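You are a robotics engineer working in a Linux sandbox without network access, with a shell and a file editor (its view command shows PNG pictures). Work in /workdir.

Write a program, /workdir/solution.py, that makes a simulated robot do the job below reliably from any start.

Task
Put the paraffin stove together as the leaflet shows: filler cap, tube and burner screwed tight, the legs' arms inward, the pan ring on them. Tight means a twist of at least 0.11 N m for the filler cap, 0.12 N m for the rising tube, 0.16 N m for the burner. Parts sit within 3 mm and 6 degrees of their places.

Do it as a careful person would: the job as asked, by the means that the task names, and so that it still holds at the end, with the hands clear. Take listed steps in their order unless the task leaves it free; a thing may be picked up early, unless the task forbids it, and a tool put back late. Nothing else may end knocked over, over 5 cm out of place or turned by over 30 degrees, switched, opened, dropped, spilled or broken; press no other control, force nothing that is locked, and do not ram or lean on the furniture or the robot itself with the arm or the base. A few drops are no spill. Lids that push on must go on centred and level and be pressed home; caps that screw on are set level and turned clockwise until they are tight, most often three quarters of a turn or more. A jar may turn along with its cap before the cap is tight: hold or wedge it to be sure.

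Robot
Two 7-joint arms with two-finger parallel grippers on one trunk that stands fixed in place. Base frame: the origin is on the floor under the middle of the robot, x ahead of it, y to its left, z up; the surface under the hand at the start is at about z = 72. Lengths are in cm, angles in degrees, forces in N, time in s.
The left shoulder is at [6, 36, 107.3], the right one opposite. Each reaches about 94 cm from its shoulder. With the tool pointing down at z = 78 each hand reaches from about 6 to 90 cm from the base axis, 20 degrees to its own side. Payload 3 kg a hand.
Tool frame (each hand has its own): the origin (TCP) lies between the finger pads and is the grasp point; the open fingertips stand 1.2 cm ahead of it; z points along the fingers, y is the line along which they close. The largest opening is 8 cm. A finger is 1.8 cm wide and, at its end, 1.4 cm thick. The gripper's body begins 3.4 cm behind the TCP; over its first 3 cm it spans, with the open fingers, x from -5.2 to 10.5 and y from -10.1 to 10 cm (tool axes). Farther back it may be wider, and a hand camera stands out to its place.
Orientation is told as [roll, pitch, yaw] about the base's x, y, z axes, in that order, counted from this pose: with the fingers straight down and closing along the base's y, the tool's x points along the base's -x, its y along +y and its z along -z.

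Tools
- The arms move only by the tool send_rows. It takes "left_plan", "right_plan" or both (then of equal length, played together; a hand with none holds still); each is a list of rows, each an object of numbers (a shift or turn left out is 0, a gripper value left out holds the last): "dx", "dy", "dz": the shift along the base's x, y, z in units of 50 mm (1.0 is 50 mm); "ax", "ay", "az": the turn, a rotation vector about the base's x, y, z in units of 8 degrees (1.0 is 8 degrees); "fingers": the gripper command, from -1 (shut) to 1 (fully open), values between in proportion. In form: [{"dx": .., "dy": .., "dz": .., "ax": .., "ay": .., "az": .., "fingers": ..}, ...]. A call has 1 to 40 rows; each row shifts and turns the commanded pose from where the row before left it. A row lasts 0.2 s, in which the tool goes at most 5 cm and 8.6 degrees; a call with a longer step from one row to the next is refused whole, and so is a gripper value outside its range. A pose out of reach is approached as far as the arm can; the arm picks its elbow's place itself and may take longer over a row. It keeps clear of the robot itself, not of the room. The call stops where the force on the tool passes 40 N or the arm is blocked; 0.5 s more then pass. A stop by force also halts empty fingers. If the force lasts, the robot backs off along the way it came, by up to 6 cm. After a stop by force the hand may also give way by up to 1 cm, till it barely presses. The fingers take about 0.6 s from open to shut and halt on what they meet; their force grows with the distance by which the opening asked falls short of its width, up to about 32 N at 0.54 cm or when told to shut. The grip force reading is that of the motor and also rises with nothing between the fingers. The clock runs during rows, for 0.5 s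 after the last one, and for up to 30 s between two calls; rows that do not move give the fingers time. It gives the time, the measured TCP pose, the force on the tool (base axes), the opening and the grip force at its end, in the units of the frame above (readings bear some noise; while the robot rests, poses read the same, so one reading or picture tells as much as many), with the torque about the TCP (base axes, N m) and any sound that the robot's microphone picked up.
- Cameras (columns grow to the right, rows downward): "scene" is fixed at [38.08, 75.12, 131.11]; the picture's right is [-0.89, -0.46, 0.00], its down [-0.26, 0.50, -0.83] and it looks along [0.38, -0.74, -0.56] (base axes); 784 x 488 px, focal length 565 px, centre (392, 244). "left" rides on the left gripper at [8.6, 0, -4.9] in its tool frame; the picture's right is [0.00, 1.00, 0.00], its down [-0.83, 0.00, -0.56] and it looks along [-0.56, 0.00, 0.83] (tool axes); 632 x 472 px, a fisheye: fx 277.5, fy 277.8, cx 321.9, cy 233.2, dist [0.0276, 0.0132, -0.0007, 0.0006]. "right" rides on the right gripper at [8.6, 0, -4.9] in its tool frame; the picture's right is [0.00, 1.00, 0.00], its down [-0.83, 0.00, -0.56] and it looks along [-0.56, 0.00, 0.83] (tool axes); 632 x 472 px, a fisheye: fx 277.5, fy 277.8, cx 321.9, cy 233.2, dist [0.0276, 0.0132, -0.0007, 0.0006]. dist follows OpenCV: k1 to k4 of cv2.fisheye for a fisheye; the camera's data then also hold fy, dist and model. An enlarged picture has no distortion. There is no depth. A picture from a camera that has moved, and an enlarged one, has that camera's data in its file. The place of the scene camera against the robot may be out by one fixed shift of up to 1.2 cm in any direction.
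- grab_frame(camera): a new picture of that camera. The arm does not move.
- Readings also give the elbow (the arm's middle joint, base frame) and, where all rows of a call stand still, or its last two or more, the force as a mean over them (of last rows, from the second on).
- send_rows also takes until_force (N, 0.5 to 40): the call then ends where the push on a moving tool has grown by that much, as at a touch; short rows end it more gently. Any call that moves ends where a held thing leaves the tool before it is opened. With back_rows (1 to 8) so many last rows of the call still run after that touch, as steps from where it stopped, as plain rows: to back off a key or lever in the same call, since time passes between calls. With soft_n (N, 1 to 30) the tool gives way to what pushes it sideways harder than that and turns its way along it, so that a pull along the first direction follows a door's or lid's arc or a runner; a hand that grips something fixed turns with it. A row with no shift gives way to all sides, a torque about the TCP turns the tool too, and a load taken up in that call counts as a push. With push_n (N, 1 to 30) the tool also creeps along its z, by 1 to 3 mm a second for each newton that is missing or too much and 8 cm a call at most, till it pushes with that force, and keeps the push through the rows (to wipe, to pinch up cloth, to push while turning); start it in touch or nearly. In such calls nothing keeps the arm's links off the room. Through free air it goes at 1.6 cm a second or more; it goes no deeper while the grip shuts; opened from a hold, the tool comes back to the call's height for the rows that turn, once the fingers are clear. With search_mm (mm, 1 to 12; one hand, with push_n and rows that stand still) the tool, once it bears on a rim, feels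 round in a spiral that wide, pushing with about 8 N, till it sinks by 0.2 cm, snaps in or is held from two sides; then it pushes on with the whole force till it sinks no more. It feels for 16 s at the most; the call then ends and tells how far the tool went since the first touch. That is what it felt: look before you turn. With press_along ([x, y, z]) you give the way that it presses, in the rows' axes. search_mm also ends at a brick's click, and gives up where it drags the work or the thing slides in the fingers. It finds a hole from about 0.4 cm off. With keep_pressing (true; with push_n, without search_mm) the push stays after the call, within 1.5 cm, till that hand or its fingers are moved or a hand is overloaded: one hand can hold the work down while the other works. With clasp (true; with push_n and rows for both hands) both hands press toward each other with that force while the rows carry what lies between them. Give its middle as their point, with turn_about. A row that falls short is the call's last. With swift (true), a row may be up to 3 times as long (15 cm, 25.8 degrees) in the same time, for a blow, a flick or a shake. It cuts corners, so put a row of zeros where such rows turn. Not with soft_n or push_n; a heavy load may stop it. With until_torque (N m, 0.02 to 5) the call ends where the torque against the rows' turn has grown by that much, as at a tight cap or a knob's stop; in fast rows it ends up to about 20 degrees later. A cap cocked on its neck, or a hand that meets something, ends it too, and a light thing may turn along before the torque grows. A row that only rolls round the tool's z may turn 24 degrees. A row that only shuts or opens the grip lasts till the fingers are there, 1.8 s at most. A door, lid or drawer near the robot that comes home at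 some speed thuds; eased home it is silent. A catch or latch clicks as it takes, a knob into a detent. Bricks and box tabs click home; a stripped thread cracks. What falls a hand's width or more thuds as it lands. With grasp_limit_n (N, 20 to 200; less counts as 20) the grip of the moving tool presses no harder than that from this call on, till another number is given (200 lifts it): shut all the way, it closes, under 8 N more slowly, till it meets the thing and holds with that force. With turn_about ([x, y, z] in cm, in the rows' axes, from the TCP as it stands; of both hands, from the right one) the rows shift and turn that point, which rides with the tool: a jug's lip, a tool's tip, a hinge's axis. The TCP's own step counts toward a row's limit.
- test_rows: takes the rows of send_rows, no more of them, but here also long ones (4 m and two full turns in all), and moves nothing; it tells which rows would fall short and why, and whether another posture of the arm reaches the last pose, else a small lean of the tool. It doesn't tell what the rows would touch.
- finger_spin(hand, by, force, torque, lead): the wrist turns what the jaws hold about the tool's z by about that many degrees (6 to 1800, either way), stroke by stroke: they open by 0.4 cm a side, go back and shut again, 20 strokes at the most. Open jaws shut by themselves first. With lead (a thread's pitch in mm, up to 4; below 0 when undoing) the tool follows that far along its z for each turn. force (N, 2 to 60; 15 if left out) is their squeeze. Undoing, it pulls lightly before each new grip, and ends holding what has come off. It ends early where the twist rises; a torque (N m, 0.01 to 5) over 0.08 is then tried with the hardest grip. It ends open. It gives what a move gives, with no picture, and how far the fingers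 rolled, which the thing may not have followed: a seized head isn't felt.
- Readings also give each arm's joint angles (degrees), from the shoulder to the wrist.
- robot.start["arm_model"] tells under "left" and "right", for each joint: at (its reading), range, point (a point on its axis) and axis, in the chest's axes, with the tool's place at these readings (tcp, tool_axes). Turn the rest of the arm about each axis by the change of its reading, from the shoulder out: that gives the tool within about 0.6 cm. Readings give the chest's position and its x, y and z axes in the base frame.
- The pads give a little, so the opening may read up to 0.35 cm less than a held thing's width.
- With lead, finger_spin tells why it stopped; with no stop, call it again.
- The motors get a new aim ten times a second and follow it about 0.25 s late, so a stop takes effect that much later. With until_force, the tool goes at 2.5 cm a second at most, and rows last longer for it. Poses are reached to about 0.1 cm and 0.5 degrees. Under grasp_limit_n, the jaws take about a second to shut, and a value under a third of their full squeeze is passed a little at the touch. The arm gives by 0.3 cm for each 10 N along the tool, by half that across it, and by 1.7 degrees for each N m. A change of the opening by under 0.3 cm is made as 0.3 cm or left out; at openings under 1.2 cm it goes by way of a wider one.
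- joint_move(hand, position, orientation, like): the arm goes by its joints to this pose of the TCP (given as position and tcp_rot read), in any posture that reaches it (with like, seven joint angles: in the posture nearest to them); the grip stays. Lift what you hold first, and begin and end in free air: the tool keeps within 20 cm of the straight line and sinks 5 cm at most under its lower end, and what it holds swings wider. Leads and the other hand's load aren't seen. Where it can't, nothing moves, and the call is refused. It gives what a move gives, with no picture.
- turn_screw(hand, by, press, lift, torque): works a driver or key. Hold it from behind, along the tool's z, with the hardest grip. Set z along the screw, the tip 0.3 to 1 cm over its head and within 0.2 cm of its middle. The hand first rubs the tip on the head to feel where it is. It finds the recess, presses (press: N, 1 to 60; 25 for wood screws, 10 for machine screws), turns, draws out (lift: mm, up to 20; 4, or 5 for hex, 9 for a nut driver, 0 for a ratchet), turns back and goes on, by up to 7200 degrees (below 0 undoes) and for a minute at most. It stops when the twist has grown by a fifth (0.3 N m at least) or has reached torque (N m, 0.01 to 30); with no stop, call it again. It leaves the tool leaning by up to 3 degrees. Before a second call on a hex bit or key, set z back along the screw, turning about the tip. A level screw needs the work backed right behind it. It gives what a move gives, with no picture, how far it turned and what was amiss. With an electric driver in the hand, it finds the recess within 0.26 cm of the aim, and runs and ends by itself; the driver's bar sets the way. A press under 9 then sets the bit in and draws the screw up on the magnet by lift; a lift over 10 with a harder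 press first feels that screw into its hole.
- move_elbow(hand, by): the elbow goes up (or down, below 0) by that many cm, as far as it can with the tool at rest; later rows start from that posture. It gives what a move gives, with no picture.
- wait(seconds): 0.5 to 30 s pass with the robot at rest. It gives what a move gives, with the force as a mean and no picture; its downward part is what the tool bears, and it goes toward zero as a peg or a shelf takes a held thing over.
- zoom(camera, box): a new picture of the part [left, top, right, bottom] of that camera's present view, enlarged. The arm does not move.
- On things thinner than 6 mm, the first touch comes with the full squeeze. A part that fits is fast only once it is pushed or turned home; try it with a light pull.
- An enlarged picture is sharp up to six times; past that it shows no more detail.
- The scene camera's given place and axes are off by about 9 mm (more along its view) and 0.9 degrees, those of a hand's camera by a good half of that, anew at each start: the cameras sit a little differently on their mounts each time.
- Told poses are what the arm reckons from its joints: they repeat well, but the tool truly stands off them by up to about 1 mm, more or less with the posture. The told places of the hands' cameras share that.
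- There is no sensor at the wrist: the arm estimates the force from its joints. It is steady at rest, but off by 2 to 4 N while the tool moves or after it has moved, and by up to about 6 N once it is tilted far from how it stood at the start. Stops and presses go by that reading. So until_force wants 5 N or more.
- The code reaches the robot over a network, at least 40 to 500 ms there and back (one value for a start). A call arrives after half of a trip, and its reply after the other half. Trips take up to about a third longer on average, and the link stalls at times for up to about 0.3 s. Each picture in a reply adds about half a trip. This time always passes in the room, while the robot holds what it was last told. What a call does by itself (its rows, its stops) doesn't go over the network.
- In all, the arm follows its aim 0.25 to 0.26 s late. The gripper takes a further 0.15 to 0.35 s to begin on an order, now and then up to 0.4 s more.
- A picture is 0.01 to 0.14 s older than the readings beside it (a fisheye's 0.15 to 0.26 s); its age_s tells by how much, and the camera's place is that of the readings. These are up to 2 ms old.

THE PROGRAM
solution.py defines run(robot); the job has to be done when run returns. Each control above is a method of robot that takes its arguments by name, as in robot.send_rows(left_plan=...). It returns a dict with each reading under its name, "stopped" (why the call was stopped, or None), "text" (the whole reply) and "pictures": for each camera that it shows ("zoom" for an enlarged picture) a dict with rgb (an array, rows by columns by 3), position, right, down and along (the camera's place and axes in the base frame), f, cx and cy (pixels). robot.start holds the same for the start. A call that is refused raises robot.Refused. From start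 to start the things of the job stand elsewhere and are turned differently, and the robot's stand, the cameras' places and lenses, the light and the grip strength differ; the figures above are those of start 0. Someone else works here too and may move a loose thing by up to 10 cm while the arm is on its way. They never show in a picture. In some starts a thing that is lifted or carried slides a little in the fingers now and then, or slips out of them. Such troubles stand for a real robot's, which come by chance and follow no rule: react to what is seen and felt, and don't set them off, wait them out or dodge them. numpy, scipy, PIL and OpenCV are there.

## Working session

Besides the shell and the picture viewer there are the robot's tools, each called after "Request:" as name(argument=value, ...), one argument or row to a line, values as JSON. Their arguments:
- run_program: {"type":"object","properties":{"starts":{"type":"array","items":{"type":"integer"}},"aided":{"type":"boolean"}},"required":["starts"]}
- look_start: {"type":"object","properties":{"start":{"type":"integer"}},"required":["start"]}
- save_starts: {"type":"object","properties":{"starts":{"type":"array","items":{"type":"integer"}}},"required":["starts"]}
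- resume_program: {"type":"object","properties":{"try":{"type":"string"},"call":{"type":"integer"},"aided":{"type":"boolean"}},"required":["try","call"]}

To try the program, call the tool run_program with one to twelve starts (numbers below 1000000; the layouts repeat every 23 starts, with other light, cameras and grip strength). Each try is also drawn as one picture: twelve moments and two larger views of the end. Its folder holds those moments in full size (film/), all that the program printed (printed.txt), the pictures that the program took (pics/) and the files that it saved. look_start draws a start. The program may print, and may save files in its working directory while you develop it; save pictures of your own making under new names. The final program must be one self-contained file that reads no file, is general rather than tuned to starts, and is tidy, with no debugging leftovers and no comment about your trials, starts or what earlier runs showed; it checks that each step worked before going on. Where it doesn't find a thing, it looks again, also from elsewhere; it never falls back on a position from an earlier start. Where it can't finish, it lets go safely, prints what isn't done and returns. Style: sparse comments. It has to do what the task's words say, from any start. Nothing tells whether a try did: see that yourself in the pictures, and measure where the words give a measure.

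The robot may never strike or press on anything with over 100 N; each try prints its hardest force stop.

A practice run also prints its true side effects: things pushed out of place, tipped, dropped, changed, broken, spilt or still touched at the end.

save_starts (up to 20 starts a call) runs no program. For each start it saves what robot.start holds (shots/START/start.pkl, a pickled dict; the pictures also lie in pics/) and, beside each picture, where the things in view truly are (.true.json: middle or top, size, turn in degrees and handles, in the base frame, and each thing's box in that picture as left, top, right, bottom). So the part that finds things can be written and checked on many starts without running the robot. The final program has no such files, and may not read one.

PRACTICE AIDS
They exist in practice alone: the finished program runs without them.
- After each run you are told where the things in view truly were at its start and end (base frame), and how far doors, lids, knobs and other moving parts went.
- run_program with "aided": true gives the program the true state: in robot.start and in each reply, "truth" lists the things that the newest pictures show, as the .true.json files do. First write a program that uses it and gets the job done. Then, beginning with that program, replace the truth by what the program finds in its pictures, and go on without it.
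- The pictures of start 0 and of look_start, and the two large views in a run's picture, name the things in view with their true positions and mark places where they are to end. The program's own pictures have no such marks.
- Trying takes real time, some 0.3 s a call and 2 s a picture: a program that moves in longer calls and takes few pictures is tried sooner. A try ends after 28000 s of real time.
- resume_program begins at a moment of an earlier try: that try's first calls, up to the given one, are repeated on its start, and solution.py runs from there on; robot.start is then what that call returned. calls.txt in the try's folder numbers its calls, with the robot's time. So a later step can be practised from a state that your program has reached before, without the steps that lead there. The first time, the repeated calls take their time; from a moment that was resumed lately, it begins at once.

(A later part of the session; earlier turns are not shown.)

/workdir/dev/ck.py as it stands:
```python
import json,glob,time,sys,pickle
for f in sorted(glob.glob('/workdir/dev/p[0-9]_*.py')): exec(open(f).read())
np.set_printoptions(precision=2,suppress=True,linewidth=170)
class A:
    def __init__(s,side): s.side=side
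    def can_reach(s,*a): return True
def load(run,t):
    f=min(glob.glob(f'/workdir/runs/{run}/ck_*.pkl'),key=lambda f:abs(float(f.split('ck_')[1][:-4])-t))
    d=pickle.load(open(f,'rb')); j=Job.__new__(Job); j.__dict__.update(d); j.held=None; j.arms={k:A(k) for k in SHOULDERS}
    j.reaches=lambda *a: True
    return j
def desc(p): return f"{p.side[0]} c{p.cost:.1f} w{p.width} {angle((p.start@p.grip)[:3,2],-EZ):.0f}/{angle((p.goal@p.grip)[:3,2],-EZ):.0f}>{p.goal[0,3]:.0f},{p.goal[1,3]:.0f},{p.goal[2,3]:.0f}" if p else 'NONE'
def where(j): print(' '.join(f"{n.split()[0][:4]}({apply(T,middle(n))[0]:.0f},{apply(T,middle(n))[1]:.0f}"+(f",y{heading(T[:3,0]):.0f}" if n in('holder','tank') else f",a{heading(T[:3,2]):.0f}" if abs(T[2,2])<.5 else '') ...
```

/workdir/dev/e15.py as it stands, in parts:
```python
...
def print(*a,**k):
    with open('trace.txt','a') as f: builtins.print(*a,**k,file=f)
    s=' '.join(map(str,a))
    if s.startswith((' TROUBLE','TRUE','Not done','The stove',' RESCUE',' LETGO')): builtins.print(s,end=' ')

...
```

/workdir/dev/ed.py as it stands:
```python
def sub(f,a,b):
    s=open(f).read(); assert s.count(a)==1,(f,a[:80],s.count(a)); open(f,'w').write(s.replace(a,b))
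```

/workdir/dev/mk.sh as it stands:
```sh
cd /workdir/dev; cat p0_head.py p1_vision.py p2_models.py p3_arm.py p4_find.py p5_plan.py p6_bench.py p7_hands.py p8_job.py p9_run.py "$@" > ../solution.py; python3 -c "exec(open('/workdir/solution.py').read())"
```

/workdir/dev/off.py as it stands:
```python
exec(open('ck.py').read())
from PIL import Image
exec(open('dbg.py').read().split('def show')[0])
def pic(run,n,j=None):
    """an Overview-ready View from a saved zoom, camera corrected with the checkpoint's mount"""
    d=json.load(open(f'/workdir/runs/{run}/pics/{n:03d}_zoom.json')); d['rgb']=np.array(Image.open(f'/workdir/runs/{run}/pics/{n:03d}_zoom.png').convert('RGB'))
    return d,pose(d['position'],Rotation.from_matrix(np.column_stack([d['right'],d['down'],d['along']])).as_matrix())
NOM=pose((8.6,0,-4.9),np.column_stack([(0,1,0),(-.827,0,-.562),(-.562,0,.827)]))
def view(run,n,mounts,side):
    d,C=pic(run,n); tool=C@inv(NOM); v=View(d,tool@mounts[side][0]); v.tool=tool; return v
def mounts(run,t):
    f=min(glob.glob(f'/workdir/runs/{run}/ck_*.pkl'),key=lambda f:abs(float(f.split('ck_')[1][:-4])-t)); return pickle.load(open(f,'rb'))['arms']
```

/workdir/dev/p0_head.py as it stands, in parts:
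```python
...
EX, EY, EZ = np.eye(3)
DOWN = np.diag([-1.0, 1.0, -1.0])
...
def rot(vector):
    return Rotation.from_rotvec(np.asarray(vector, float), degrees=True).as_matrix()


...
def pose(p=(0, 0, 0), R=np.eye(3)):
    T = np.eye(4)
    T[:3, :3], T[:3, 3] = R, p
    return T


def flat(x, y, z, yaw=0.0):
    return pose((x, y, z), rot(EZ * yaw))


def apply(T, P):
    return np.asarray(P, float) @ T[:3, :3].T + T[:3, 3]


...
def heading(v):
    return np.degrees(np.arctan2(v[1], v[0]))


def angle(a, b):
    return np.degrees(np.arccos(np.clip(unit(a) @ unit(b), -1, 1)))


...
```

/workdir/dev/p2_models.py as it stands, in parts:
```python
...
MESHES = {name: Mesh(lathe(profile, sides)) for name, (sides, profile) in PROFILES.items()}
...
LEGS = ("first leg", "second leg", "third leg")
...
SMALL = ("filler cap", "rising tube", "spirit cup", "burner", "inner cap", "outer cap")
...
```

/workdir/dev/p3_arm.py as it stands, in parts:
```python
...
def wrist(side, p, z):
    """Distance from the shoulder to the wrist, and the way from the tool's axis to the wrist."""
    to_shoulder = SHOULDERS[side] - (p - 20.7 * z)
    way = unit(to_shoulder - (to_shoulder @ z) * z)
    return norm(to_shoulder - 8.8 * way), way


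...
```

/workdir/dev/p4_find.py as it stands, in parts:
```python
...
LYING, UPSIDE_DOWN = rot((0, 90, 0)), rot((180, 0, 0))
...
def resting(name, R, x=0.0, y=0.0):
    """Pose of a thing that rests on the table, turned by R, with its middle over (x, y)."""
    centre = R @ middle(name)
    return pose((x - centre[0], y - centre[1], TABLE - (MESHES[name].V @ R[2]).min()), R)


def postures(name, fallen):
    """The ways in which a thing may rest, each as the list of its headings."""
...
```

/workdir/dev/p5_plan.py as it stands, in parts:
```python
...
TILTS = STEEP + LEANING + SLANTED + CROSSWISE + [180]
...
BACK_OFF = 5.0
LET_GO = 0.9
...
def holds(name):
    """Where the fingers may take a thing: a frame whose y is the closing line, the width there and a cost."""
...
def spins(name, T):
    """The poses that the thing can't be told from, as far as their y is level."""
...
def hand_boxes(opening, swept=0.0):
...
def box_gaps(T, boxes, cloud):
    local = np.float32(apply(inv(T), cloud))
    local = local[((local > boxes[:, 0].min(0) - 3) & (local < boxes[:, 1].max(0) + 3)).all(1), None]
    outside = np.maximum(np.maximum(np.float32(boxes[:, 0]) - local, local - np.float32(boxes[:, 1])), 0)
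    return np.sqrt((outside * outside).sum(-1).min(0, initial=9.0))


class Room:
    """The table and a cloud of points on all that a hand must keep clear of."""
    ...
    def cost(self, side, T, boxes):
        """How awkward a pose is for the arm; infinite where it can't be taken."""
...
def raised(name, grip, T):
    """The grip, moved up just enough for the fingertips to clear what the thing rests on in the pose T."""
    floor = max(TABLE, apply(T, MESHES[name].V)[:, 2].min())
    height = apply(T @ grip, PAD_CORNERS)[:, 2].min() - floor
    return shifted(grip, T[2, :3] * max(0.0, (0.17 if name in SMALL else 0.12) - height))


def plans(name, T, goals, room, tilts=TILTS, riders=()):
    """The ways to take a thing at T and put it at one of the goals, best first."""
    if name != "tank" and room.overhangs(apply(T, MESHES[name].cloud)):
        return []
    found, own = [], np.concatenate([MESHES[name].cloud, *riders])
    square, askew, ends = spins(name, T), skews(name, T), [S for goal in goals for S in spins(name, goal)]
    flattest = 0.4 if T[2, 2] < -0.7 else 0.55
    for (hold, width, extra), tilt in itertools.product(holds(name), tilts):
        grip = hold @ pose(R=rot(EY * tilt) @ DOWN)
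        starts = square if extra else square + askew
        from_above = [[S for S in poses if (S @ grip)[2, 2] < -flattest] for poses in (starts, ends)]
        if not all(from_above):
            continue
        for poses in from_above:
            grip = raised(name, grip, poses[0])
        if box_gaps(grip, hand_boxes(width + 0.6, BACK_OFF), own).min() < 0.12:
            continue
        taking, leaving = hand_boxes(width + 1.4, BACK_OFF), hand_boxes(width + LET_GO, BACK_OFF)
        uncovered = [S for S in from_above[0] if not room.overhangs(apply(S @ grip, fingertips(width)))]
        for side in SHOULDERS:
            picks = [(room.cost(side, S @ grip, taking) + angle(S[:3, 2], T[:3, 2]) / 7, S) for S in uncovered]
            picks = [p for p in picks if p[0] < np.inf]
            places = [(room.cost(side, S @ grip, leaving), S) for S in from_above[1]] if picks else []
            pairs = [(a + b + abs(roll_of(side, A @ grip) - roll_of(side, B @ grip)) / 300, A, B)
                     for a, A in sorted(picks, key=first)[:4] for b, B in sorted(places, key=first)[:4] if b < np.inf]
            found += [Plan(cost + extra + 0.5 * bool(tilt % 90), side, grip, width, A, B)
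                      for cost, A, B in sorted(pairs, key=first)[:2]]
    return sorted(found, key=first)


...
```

View /workdir/dev/m2.png

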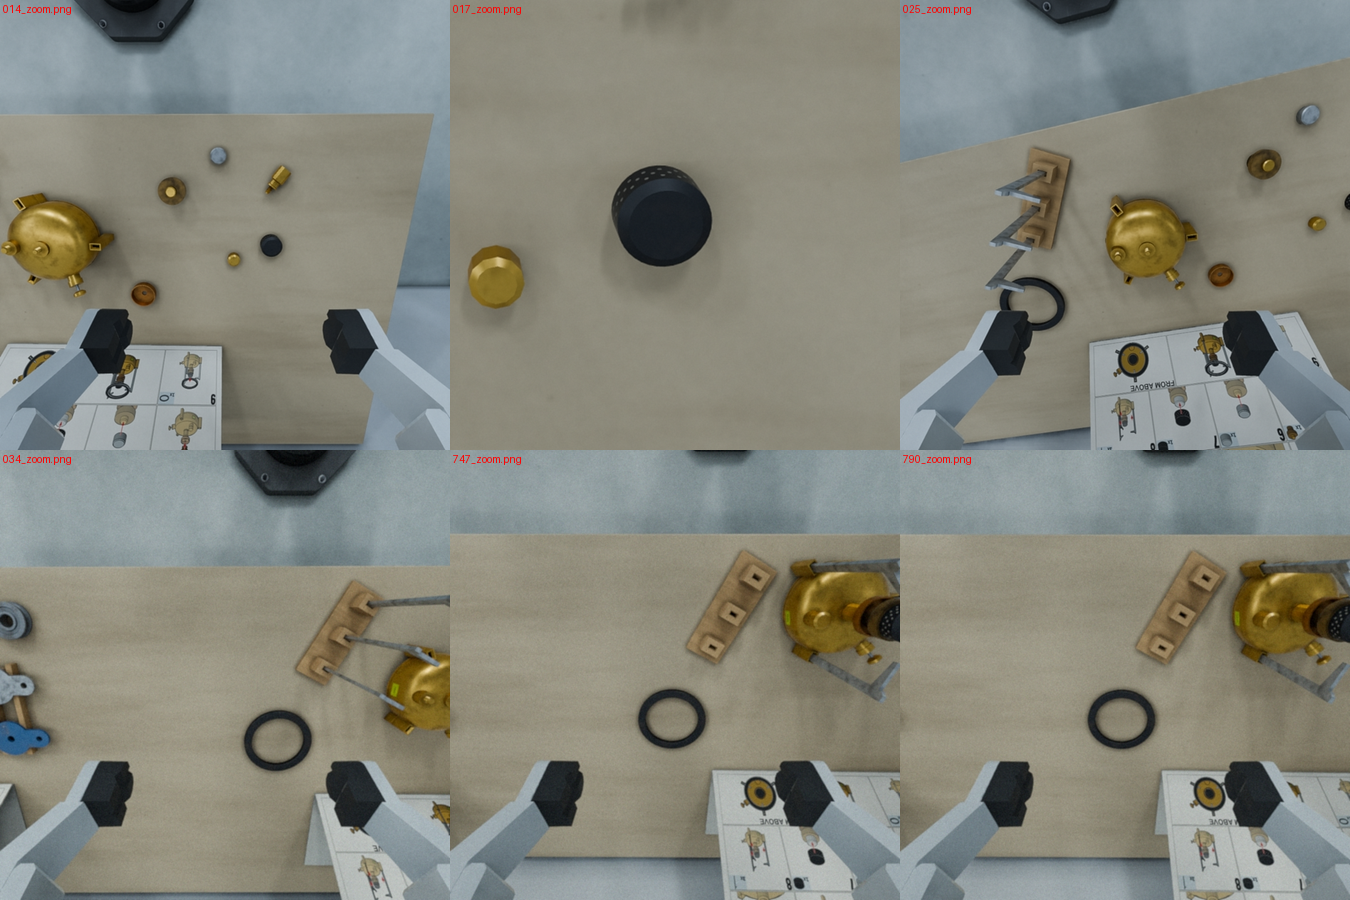

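```bash
cd /workdir/dev; cat > t32.py <<'E'
exec(open('off.py').read())
board = np.array([(0.55 * h, y, h) for h in range(0, 28) for y in range(-70, 50)], float)
room=Room(apply(flat(101,5,72),board))
name='pan ring'
for x in (86,87,88,88.5,89,90,92):
    R=flat(x,-17.6,72)
    print(x,[desc(p) for p in plans(name,R,[R],room)][:6])
R=flat(88.5,-17.6,72)
for (hold,width,extra),tilt in itertools.product(holds(name)[:1],TILTS[:12]):
    grip=raised(name,hold@pose(R=rot(EY*tilt)@DOWN),R)
    g=box_gaps(grip,hand_boxes(width+0.6,BACK_OFF),MESHES[name].cloud)
    c=[(round(room.cost('right',S@grip,hand_boxes(width+1.4,BACK_OFF)),1),int(heading(S[:3,0]))) for S in spins(name,R)]
    print(tilt,g.min().round(2),g.argmin(),[a for a in c if a[0]<np.inf], min(wrist('right',(S@grip)[:3,3],(S@grip)[:3,2])[0] for S in spins(name,R)))
E
python3 t32.py; grep -l "pan ring middle" -r ../runs/*/printed.txt | head -3; python3 - <<'E'
import json,glob
for f in sorted(glob.glob('/workdir/shots/*/pics/000_scene.true.json'),key=lambda f:int(f.split('/')[3])):
    t=json.load(open(f)); t=t if isinstance(t,list) else t.get('things',t)
    print(f.split('/')[3],[(x['centre']) for x in t if x['name']=='pan ring'],end='; ')
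E
```

```text
86 ['r c1.5 w1.41 0/0>86,-18,72', 'r c1.5 w1.41 0/0>86,-18,72', 'r c1.8 w1.41 0/0>86,-18,72', 'r c2.0 w1.41 0/0>86,-18,72']
87 ['r c2.3 w1.41 0/0>87,-18,72', 'r c2.3 w1.41 0/0>87,-18,72', 'r c2.6 w1.41 0/0>87,-18,72', 'r c2.9 w1.41 0/0>87,-18,72']
88 ['r c4.2 w1.41 0/0>88,-18,72', 'r c4.4 w1.41 0/0>88,-18,72', 'r c5.0 w1.41 0/0>88,-18,72', 'r c5.1 w1.41 0/0>88,-18,72']
88.5 ['r c5.7 w1.41 0/0>88,-18,72', 'r c6.5 w1.41 0/0>88,-18,72']
89 []
90 []
92 []
10 0.09 9 [(np.float64(2.8), 105), (np.float64(1.9), 119), (np.float64(1.7), 135), (np.float64(2.3), 150)] 70.55568376326295
-10 0.11 9 [(np.float64(2.8), 45), (np.float64(1.8), 59), (np.float64(1.6), 75), (np.float64(2.1), 89)] 70.54881780636381
0 0.13 9 [(np.float64(2.9), 105)] 71.36932471610943
18 0.09 9 [(np.float64(1.4), 119), (np.float64(1.1), 135), (np.float64(1.1), 150), (np.float64(1.4), 165), (np.float64(2.5), 180)] 69.31863724550469
-18 0.11 9 [(np.float64(1.5), 29), (np.float64(1.2), 45), (np.float64(1.1), 59), (np.float64(1.2), 75), (np.float64(1.8), 89)] 69.28663062265643
26 0.09 9 [(np.float64(1.4), 119), (np.float64(1.0), 135), (np.float64(0.9), 150), (np.float64(1.0), 165), (np.float64(1.6), 180), (np.float64(3.0), -165)] 68.0512990348664
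-26 0.11 9 [] 68.1219443418247
31 0.09 9 [(np.float64(1.5), 119), (np.float64(1.0), 135), (np.float64(0.9), 150), (np.float64(1.0), 165), (np.float64(1.4), 180), (np.float64(2.6), -165)] 67.41940342984364
-31 0.11 9 [] 67.4573983256853
36 0.11 9 [(np.float64(1.7), 119), (np.float64(1.2), 135), (np.float64(1.1), 150), (np.float64(1.2), 165), (np.float64(1.5), 180), (np.float64(2.7), -165)] 66.90879723764293
-36 0.11 9 [] 66.90868124660008
42 0.11 9 [(np.float64(2.5), 119), (np.float64(1.9), 135), (np.float64(1.8), 150), (np.float64(1.8), 165), (np.float64(2.1), 180), (np.float64(3.4), -165)] 66.4482221229698
0 [[88.5, -17.6, 72.4]]; 1 [[72.7, -24.6, 72.4]]; 2 [[85.1, -27.1, 72.4]]; 3 [[71.6, -27.0, 72.4]]; 4 [[79.4, -20.3, 72.4]]; 5 [[78.9, -24.2, 72.4]]; 6 [[69.4, -32.1, 72.4]]; 7 [[72.1, -25.9, 72.4]]; 8 [[65.9, -24.6, 72.4]]; 9 [[76.1, -42.0, 72.4]]; 10 [[77.7, -34.7, 72.4]]; 11 [[76.4, -28.1, 72.4]]; 
```

```bash
cd /workdir/dev; cat > t33.py <<'E'
exec(open('off.py').read())
for name in SMALL+('pan ring','first leg'):
    for posture in postures(name,True)+([[np.eye(3)]] if name in LEGS else []):
        T=resting(name,posture[0],75,0); line=[]
        for k,(hold,width,extra) in enumerate(holds(name)):
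            row=[]
            for tilt in sorted(TILTS):
                grip=hold@pose(R=rot(EY*tilt)@DOWN)
                ok=[S for S in spins(name,T) if (S@grip)[2,2]<-0.55]
                if not ok: continue
                grip=raised(name,grip,ok[0])
                g=box_gaps(grip,hand_boxes(width+0.6,BACK_OFF),MESHES[name].cloud).min()
                if g<0.2: row.append(f"{tilt}:{g:.2f}")
            if row: line.append(f"h{k} "+' '.join(row))
        print(name,T[2,2].round(),' | '.join(line)[:420])
E
python3 t33.py; sed -n 1,200p sim.py
```

```text
filler cap 1.0 
filler cap 0.0 
filler cap -1.0 
rising tube 1.0 
rising tube 0.0 
spirit cup 1.0 
spirit cup 0.0 
spirit cup -1.0 
burner 1.0 
burner 0.0 
inner cap 1.0 
inner cap 0.0 
inner cap -1.0 
outer cap 1.0 
outer cap 0.0 
outer cap -1.0 
pan ring 1.0 h0 -52:0.11 -48:0.11 -42:0.11 -36:0.11 -31:0.11 -26:0.11 -18:0.11 -10:0.11 0:0.13 10:0.09 18:0.09 26:0.09 31:0.09 36:0.11 42:0.11 48:0.11 52:0.11 | h1 -52:0.11 -48:0.11 -42:0.11 -36:0.11 -31:0.09 -26:0.09 -18:0.09 -10:0.09 0:0.13 10:0.11 18:0.11 26:0.11 31:0.11 36:0.11 42:0.11 48:0.11 52:0.11
first leg 0.0 h0 138:0.15 | h2 36:0.00 42:0.00 48:0.00 52:0.00 62:0.00 | h3 36:0.00 42:0.00 48:0.00 52:0.00 62:0.06 | h4 36:0.00 42:0.00 48:0.00 52:0.00 138:0.10 | h5 36:0.14 138:0.17 | h7 -138:0.00 -132:0.00 -118:0.00 | h8 -138:0.00 -132:0.00 -118:0.00 | h9 -36:0.00 | h10 -42:0.13 -36:0.00 | h11 -138:0.00 -132:0.00 -36:0.00 | h12 -138:0.00 -132:0.00 -118:0.06 | h13 -138:0.00 -132:0.00 -118:0.00
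first leg 0.0 h0 -138:0.00 -132:0.00 -118:0.00 | h1 -138:0.00 -132:0.00 -118:0.00 | h2 -42:0.14 -36:0.00 | h3 -42:0.15 -36:0.00 | h4 -138:0.00 -132:0.00 -42:0.08 -36:0.00 | h5 -138:0.00 -132:0.00 -118:0.06 | h6 -138:0.00 -132:0.00 -118:0.00 | h8 138:0.08 | h9 36:0.00 42:0.00 48:0.00 52:0.00 62:0.00 | h10 36:0.00 42:0.00 48:0.00 52:0.00 62:0.06 | h11 36:0.00 42:0.00 48:0.00 52:0.00 138:0.08 | h12 36:0.14 138:0.17
first leg 1.0 h2 -52:0.02 -48:0.00 -42:0.00 -36:0.00 -31:0.00 -26:0.00 -18:0.00 -10:0.00 0:0.00 10:0.00 18:0.00 26:0.00 31:0.00 36:0.00 42:0.00 48:0.00 52:0.00 | h3 -52:0.00 -48:0.00 -42:0.00 -36:0.00 -31:0.00 -26:0.00 -18:0.00 -10:0.00 0:0.00 10:0.00 18:0.00 26:0.00 31:0.00 36:0.00 42:0.00 48:0.00 52:0.00 | h4 -52:0.00 -48:0.00 -42:0.00 -36:0.00 -31:0.00 -26:0.00 -18:0.00 -10:0.00 0:0.00 10:0.00 18:0.00 26:0.00 31:0.00 36:0.00 42
exec(open('ck.py').read())
class FA:
    def __init__(s,side): s.side=side; s.T=s.aim=PARKED[side]; s.opening=8; s.squeeze=0
    def can_reach(s,*a): return True
def clear(j,name,T,gap):
    c=apply(T,MESHES[name].cloud)
    if c[:,0].min()<j.edge+1 or c[:,0].max()>j.edge+36: return False
    if name in SMALL and gap>1 and min(norm(T[:2,3]-S[:2]) for S in SHOULDERS.values())>86.7: return False
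    o=[apply(S,MESHES[n].cloud)[::2,:2] for n,S in j.poses().items() if n!=name]
    return not o or cKDTree(np.concatenate(o)).query(c[::2,:2])[0].min()>gap
class Sim(Job):
    def __init__(j,seed,drop):
        r=j.rng=np.random.default_rng(seed); j.drop=drop; j.log=[]
        j.loose={}; j.mounted={}; j.held=None; j.arms={k:FA(k) for k in SHOULDERS}; j.tight=set(); j.fetched=set(); j.hemmed_in=set(); j.work_place=None; j.bad_places=[]; j.lost_at=[]; j.upset=set(); j.rounds=1; j.searches=0; j.propped=None
        j.edge=r.uniform(54,58); dy=r.uniform(-7,7); e=j.edge
        j.bare=(GRID[...,0]>e)&(GRID[...,1]<56+dy); j.leaflet=(1,flat(e+40,5,72))
        def put(n,x,y,R,gap):
            while True:
                T=resting(n,R(),r.uniform(*x),r.uniform(*y)+dy)
                if clear(j,n,T,gap): j.loose[n]=T; return
        any_=lambda: rot(EZ*r.uniform(0,360))
        put('tank',(e+10,e+28),(1,7),any_,0)
        put('holder',(e+10,e+25),(-20,-7),lambda: rot(EZ*r.uniform(-122,-60)),1.5)
        for n,S in zip(LEGS,SLOTS): j.loose[n]=j.loose['holder']@S
        put('pan ring',(e+9,e+32),(-38,-20),any_,2.5)
        for n in SMALL: put(n,(e+3,e+33),(0,43),(lambda: any_()@LYING) if n=='rising tube' else any_,3.5)
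    def reaches(j,*a): return True
    def check_hold(j): pass
    def free_fingers(j): pass
    def scan(j,*a,**k): return False
    def survey(j,*a): return True
    def lift(j): j.held.lifted=True
    def take(j,name,plan,base=None):
        arm=j.arms[plan.side]; arm.T=arm.aim=plan.start@plan.grip; arm.opening=plan.width
        j.held=Held(arm,name,plan.start,plan.goal,base); j.log.append(f"{name[:4]}{'>'+(base or 'table')[:3] if base!='tank' else ''}"+(f"[{plan.cost:.0f}]" if plan.cost>5.5 else ''))
        if name!='tank': del j.loose[name]
        return True
    def drag_tank(j,plan):
        j.loose['tank']=plan.goal; j.work_place=plan.goal[:3,3]; j.log.append('T')
    def falls(j,goal):
        h=j.held; r=j.rng
        if r.random()>=j.drop: return False
        j.held=None; j.upset.add(h.name); s=r.random()**2
        for k in range(300):
            ways=postures(h.name,True); w=np.array({'spirit cup':(7,0,0),'inner cap':(5.5,1,0),'outer cap':(6,.5,0),'filler cap':(4,3,0),'burner':(3.5,6.5),'rising tube':(1,9)}.get(h.name,[1]*len(ways)),float); way=ways[r.choice(len(ways),p=w/w.sum())]
            T=resting(h.name,rot(EZ*r.uniform(0,360))@way[0],*((h.T*(1-s)+goal*s)[:2,3]+r.normal(0,2+k/20+3*(h.name in LEGS),2)))
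            if clear(j,h.name,T,0.3): break
        j.loose[h.name]=T; j.log.append('DROP'); return True
    def insert(j,goal):
        h=j.held
        if j.falls(goal): return
        if h.base=='tank': j.mounted[h.name]=inv(j.loose['tank'])@goal
        else: j.loose[h.name]=goal
        j.held=None
    def set_down(j,goal):
        h=j.held
        if j.falls(goal): return
        j.loose[h.name]=goal; j.held=None
    def screw(j,arm,name):
        j.loose['tank']=turned(j.loose['tank'],j.poses()[name][:3,3],-EZ*j.rng.uniform(12,28)); j.mounted[name]=pose(SEATS[name]); j.tight.add(name)
def play(seed,drop,stop=None):
    j=Sim(seed,drop); setbacks=steps=0; t0=time.time(); j.worst=0
    while j.undone() and setbacks<6 and steps<24:
        before=len(j.undone()); t1=time.time()
        try: j.step()
        except Trouble as t:
            setbacks+=1; j.log.append('!'+str(t).split()[-3][:4])
            if stop: return j
        steps+=1; j.worst=max(j.worst,time.time()-t1)
        if len(j.undone())<before: setbacks=steps=0
    j.time=time.time()-t0
    return j
if __name__=='__main__' and len(sys.argv)>2:
    drop=float(sys.argv[1]); bad=0; n=0; acts=0
    for seed in eval(sys.argv[2]):
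        j=play(seed,drop); n+=1; bad+=bool(j.undone()); acts+=len(j.log)
        if j.undone() or len(j.log)>16+12*(drop>0):
            print(seed,'FAIL' if j.undone() else 'ok',' '.join(j.log)[-230:],f"{j.time:.0f}s/{j.worst:.0f}",flush=True)
        if j.undone(): pickle.dump({k:v for k,v in j.__dict__.items() if k not in('arms','held')},open(f'/tmp/sim{seed}.pkl','wb'))
    print('failed',bad,'of',n,'acts',acts/n)
```

```bash
cd /workdir/dev; cat > t34.py <<'E'
exec(open('off.py').read())
for name in ('tank','first leg','pan ring')+SMALL:
    for posture in postures(name,True)+([[np.eye(3)]] if name in LEGS else []):
        T=resting(name,posture[0],75,0); diff=[]
        for k,(hold,width,extra) in enumerate(holds(name)):
            for tilt in sorted(TILTS):
                grip=hold@pose(R=rot(EY*tilt)@DOWN)
                ok=[S for S in spins(name,T) if (S@grip)[2,2]<-0.55]
                if not ok: continue
                grip=raised(name,grip,ok[0])
                a,b=(box_gaps(grip,hand_boxes(width+o,BACK_OFF),MESHES[name].cloud).min() for o in (0.6,LET_GO))
                if (a<0.12)!=(b<0.12): diff.append(f"h{k}/{tilt}:{a:.2f}>{b:.2f}")
        print(name,T[2,2].round(),len(diff),' '.join(diff)[:500])
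E
python3 t34.py
```

```text
tank 1.0 42 h24/-52:0.17>0.12 h24/-48:0.20>0.11 h24/-42:0.13>0.11 h24/-36:0.20>0.11 h24/-31:0.13>0.11 h24/-26:0.15>0.11 h24/-18:0.24>0.11 h24/-10:0.26>0.11 h24/0:0.26>0.11 h24/10:0.26>0.11 h24/18:0.25>0.11 h24/26:0.14>0.11 h24/31:0.15>0.11 h24/36:0.18>0.11 h24/42:0.12>0.11 h24/48:0.23>0.11 h24/52:0.24>0.11 h25/-18:0.19>0.12 h25/-10:0.19>0.12 h29/-18:0.19>0.12 h29/-10:0.19>0.12 h30/-52:0.17>0.11 h30/-48:0.23>0.11 h30/-42:0.12>0.11 h30/-36:0.18>0.11 h30/-31:0.15>0.11 h30/-26:0.14>0.11 h30/-18:0.25>0.11 h30/-1
first leg 0.0 0 
first leg 0.0 0 
first leg 1.0 0 
pan ring 1.0 32 h0/-52:0.11>0.26 h0/-48:0.11>0.26 h0/-42:0.11>0.26 h0/-36:0.11>0.26 h0/-31:0.11>0.25 h0/-26:0.11>0.19 h0/-18:0.11>0.21 h0/-10:0.11>0.24 h0/10:0.09>0.24 h0/18:0.09>0.21 h0/26:0.09>0.19 h0/31:0.09>0.24 h0/36:0.11>0.25 h0/42:0.11>0.25 h0/48:0.11>0.25 h0/52:0.11>0.25 h1/-52:0.11>0.21 h1/-48:0.11>0.25 h1/-42:0.11>0.25 h1/-36:0.11>0.25 h1/-31:0.09>0.24 h1/-26:0.09>0.19 h1/-18:0.09>0.21 h1/-10:0.09>0.24 h1/10:0.11>0.24 h1/18:0.11>0.21 h1/26:0.11>0.19 h1/31:0.11>0.25 h1/36:0.11>0.26 h1/42:0.11>0.26 h1/4
filler cap 1.0 0 
filler cap 0.0 0 
filler cap -1.0 0 
rising tube 1.0 0 
rising tube 0.0 0 
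spirit cup 1.0 0 
spirit cup 0.0 0 
spirit cup -1.0 0 
burner 1.0 0 
burner 0.0 0 
inner cap 1.0 0 
inner cap 0.0 0 
inner cap -1.0 0 
outer cap 1.0 0 
outer cap 0.0 0 
outer cap -1.0 0 
```

```bash
cd /workdir/dev; sed -i 's/for o in (0.6,LET_GO)/for o in (0.6,0.7)/' t34.py; python3 t34.py | head -5 | cut -c1-400; python3 - <<'E'
exec(open('ed.py').read())
sub('p5_plan.py','box_gaps(grip, hand_boxes(width + 0.6, BACK_OFF), own)','box_gaps(grip, hand_boxes(width + 0.7, BACK_OFF), own)')
E
cat > t35.py <<'E'
exec(open('off.py').read())
board = np.array([(0.55 * h, y, h) for h in range(0, 28) for y in range(-70, 50)], float)
room=Room(apply(flat(104,5,72),board))
for name,R in (('pan ring',np.eye(3)),('spirit cup',np.eye(3)),('filler cap',np.eye(3)),('rising tube',LYING),('rising tube',rot(EZ*180)@LYING),('rising tube',rot(EZ*90)@LYING)):
    print(name)
    for x in (84,88,92,96):
        row=[]
        for y in range(-48,53,12):
            T=resting(name,R,x,y); p=plans(name,T,[T],room); row.append(f"{p[0].cost:4.1f}/{angle((p[0].start@p[0].grip)[:3,2],-EZ):2.0f}" if p else '   -   ')
        print(x,' '.join(row))
E
OMP_NUM_THREADS=1 python3 t35.py
```

```text
tank 1.0 0 
first leg 0.0 0 
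first leg 0.0 0 
first leg 1.0 0 
pan ring 1.0 32 h0/-52:0.11>0.16 h0/-48:0.11>0.16 h0/-42:0.11>0.16 h0/-36:0.11>0.16 h0/-31:0.11>0.16 h0/-26:0.11>0.12 h0/-18:0.11>0.15 h0/-10:0.11>0.16 h0/10:0.09>0.14 h0/18:0.09>0.14 h0/26:0.09>0.12 h0/31:0.09>0.14 h0/36:0.11>0.15 h0/42:0.11>0.16 h0/48:0.11>0.16 h0/52:0.11>0.15 h1/-52:0.11>0.15 h1/-48:0.11>0.16 h1/-42:0.11>0.16 h1/-36:0.11>0.15 h1/-31:0.09>0.14 h1/-26:0.09>0.12 h1/-18:0.09>0.14 h
pan ring
84  0.4/ 0  0.3/ 0  0.3/ 0  1.2/ 0  3.0/31  1.2/ 0  0.3/ 0  0.3/ 0  0.4/ 0
88  1.7/18  1.4/10  1.7/18  2.7/31  8.7/42  2.7/31  1.7/18  1.4/10  1.7/18
92  3.6/31  3.1/31  3.6/31  8.2/42    -     8.2/42  3.6/31  3.1/31  3.6/31
96    -       -       -       -       -       -       -       -       -   
spirit cup
84  1.1/18  0.9/10  1.1/18  2.1/18  5.1/36  2.1/18  1.1/18  0.9/10  1.1/18
88  2.8/31  2.4/18  2.8/31  4.6/36    -     4.6/36  2.8/31  2.4/18  2.8/31
92  7.6/36  5.2/36  7.5/36    -       -       -     7.5/36  5.2/36  7.6/36
96    -       -       -       -       -       -       -       -       -   
filler cap
84  1.2/18  0.9/10  1.2/18  2.3/18  5.8/36  2.3/18  1.2/18  0.9/10  1.2/18
88  2.8/31  2.4/18  3.1/31  4.6/36    -     4.6/36  3.1/31  2.4/18  2.8/31
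92  8.1/42  5.9/36  7.5/36    -       -       -     7.5/36  5.9/36  8.1/42
96    -       -       -       -       -       -       -       -       -   
rising tube
84  0.9/16  0.8/16  0.9/16  2.0/16  5.7/42  2.0/16  0.9/16  0.8/16  0.9/16
88  2.8/16  2.0/16  2.8/16  4.5/28    -     4.5/28  2.8/16  2.0/16  2.8/16
92    -     6.3/28  6.5/42    -       -       -     6.5/42  6.3/28    -   
96    -       -       -       -       -       -       -       -       -   
rising tube
84  1.1/16  0.8/16  1.1/16  2.5/28  7.0/38  2.5/28  1.1/16  0.8/16  1.1/16
88  3.9/21  2.9/16  3.5/28  5.2/38    -     5.2/38  3.5/28  2.9/16  3.9/21
92    -     7.1/38  9.2/42    -       -       -     9.2/42  7.1/38    -   
96    -       -       -       -       -       -       -       -       -   
rising tube
84  2.7/18  2.4/10  2.7/18  3.8/18  7.3/36  3.8/18  2.7/18  2.4/10  2.7/18
88  4.7/18  3.9/18  4.6/31  6.1/36    -     6.1/36  4.6/31  3.9/18  4.7/18
92 10.7/36  7.4/36  9.0/36    -       -       -     9.0/36  7.4/36 10.7/36
96    -       -       -       -       -       -       -       -       -   
```

```bash
cd /workdir/dev; sh mk.sh dbg.py e11.py; sed -n '80,200p' dbg.py; cat e14.py | head -40
```

```text
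    if h: b.held=Held.__new__(Held); b.held.__dict__.update(h,arm=b.arms[h['arm']])
def trace(b):
    def hook(n,after):
        f=getattr(b,n)
        def g(*a,**k):
            RD['f0']=len(FITS) and FITS[-1]; RD['H']=b.held and b.held.H.copy()
            r=f(*a,**k); after(r,*a,**k); return r
        setattr(b,n,g)
    def num(): RD['n']=RD.get('n',0)+1; return f"s{RD['n']:03d}"
    def P(s): print(s,end='')
    def took(r,name,p,*a):
        a=b.arms[p.side]; P(f"\n[{RD['r']['time_s']:.0f}] {name[:6]} {p.side[0]} c{p.cost:.0f} {angle((p.start@p.grip)[:3,2],-EZ):.0f}/{angle((p.goal@p.grip)[:3,2],-EZ):.0f}>{p.goal[0,3]:.0f},{p.goal[1,3]:.0f},{p.goal[2,3]:.0f}"+(f" L{max(f[3][1] for f in FITS[-5:] if f[1] is FITS[-1][1])*100:.0f}"+(f" F{a.squeeze:.0f}" if name=='filler cap' else f" w{a.opening*100:.0f}/{a.squeeze:.0f}" if name in LEGS else '') if r else ' False'))
    hook('take',took)
    def measured(r):
        h=b.held; k=[i for i,f in enumerate(FITS) if f[3][0] is h.H][-1]; d=inv(RD['H'])@h.H; p=apply(inv(RD['H']),(0,0,0))
        P(f" H{FITS[k][3][1]*100:.0f}"+(e if any(c in (e:=err(h.name,h.T)) for c in '23456789') else '')+(f" d{norm(apply(h.H,p)):.1f}/{norm(rotvec(d)):.0f}" if norm(apply(h.H,p))>.25 or norm(rotvec(d))>2.5 else '')); snap(num()+'_held',k)
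    hook('measure',measured)
    hook('lower',lambda r,*a,**k: abs(r)>.1 and P(f" gap{r:.2f}"))
    hook('sight',lambda r,*a: (P(f" S{FITS[-1][3][1]*100:.0f}{'w' if FITS[-1][0].focus[1]>5 else ''}"),snap(num()+'_sight')))
    def confirmed(r,arm,name,goal,base,sure):
        k=max(range(-5,0),key=lambda k:FITS[k][3][1] if FITS[k][1] is FITS[-1][1] else 0); T,q=FITS[k][3]; o=inv(goal)@T
        if r or sure<.7: P(f" C{q*100:.0f}"+(f" {norm(o[:2,3]):.2f},{o[2,3]:.2f},{angle(o[:3,2],EZ):.0f}" if norm(o[:3,3])>.17 or angle(o[:3,2],EZ)>3.5 else '')+('' if name in b.mounted else ' LOOSE')); snap(num()+'_put',k)
    hook('find_on',confirmed)
    hook('gauge',lambda r,arm,name: P(f" {r*100:.0f}" if r is not None and r<.12 else ' g?' if r is None else '.'))
    hook('twist',lambda r,arm,name,turn: (abs(r)>1.5 and P(f" a{r:.0f}"+(f"/{turn}" if turn!=24 else '')), abs(x:=apply(inv(arm.T),b.poses()[name][:3,3])[0])>.3 and P(f"x{x*10:.0f}"), abs(r)>1.5 and name=='filler cap' and P(rel(name).split(' ')[-1][:-1])))
    hook('rescue',lambda r,name: P(f" RESCUE {name} {r}"))
    hook('put_down_here',lambda r: 0)
    f1=b.lose
    def lose(n,T): P(f" !{n[:6]}"); f1(n,T)
    b.lose=lose
    f0=b.forget
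    def forget(n): P(f" -{n[:6]}"); f0(n)
    b.forget=forget
_follow=Arm.follow
def follow(self,poses,opening=None,**o):
    s=_follow(self,poses,opening,**o)
    x=[l for l in extra(self.readings) if any(w in l for w in ('sound','hear','click','crack','thud'))]
    if x: print(' SOUND',x,end='')
    if s and o.get('until_force',99)>=10: print(f" STOP[{self.readings['time_s']:.0f}] {s.split(': ',1)[-1][:26]} left{np.round(poses[-1][:3,3]-self.T[:3,3],1)}",end='')
    return s
Arm.follow=follow

_pp=propped_pose
def propped_pose(name,ov,us):
    T,s=_pp(name,ov,us); print(f"\n propped {name} {s:.2f}",'' if T is None else f"{apply(T,middle(name)).round(1)} t{angle(T[:3,2],EZ):.0f} {err(name,T)}",end=''); return T,s
# practice only: lets go of parts at random points of their way
DROP=dict(parts=SMALL,p=0,only=True)
_init2=Job.__init__
def init2(b,robot):
    _init2(b,robot); rng=np.random.default_rng(int(abs(robot.start['left_position'][0])*1000)); done=set(); carry=b.carry; RD['patience']=24
    if DROP['only']:
        und=b.undone; b.undone=lambda: [n for n in und() if n in DROP['parts']]
    def dropping(goal,height):
        h=b.held
        if h.name in DROP['parts'] and h.name not in done and h.base=='tank':
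            done.add(h.name)
            if rng.random()<DROP['p']:
                arm=h.arm; b.make_room(arm); G=shifted(goal,EZ*height)@inv(h.H); A,B=b.way(arm,G,arm.opening,0)
                path=arm.between(arm.aim,A,1)+arm.between(A,B,2)+arm.between(B,G,1); k=int(rng.integers(len(path)))
                arm.follow(path[:k+1]); c=apply(h.T,middle(h.name)); arm.grip(min(8,arm.opening+2.5)); arm.grip(8); 
                print(f" LETGO@{c[0]:.0f},{c[1]:.0f},{c[2]:.0f}",end=''); b.check_hold()
        return carry(goal,height)
    b.carry=dropping
    ident=b.search
    def search():
        m=b.missing(); ident()
        for n in m:
            if n in b.loose and n in b.upset: T=b.loose[n]; c=apply(T,middle(n)); print(f" found({c[0]:.0f},{c[1]:.0f},t{angle(T[:3,2],EZ):.0f}){err(n,T)}",end='')
    b.search=search
Job.__init__=init2
```

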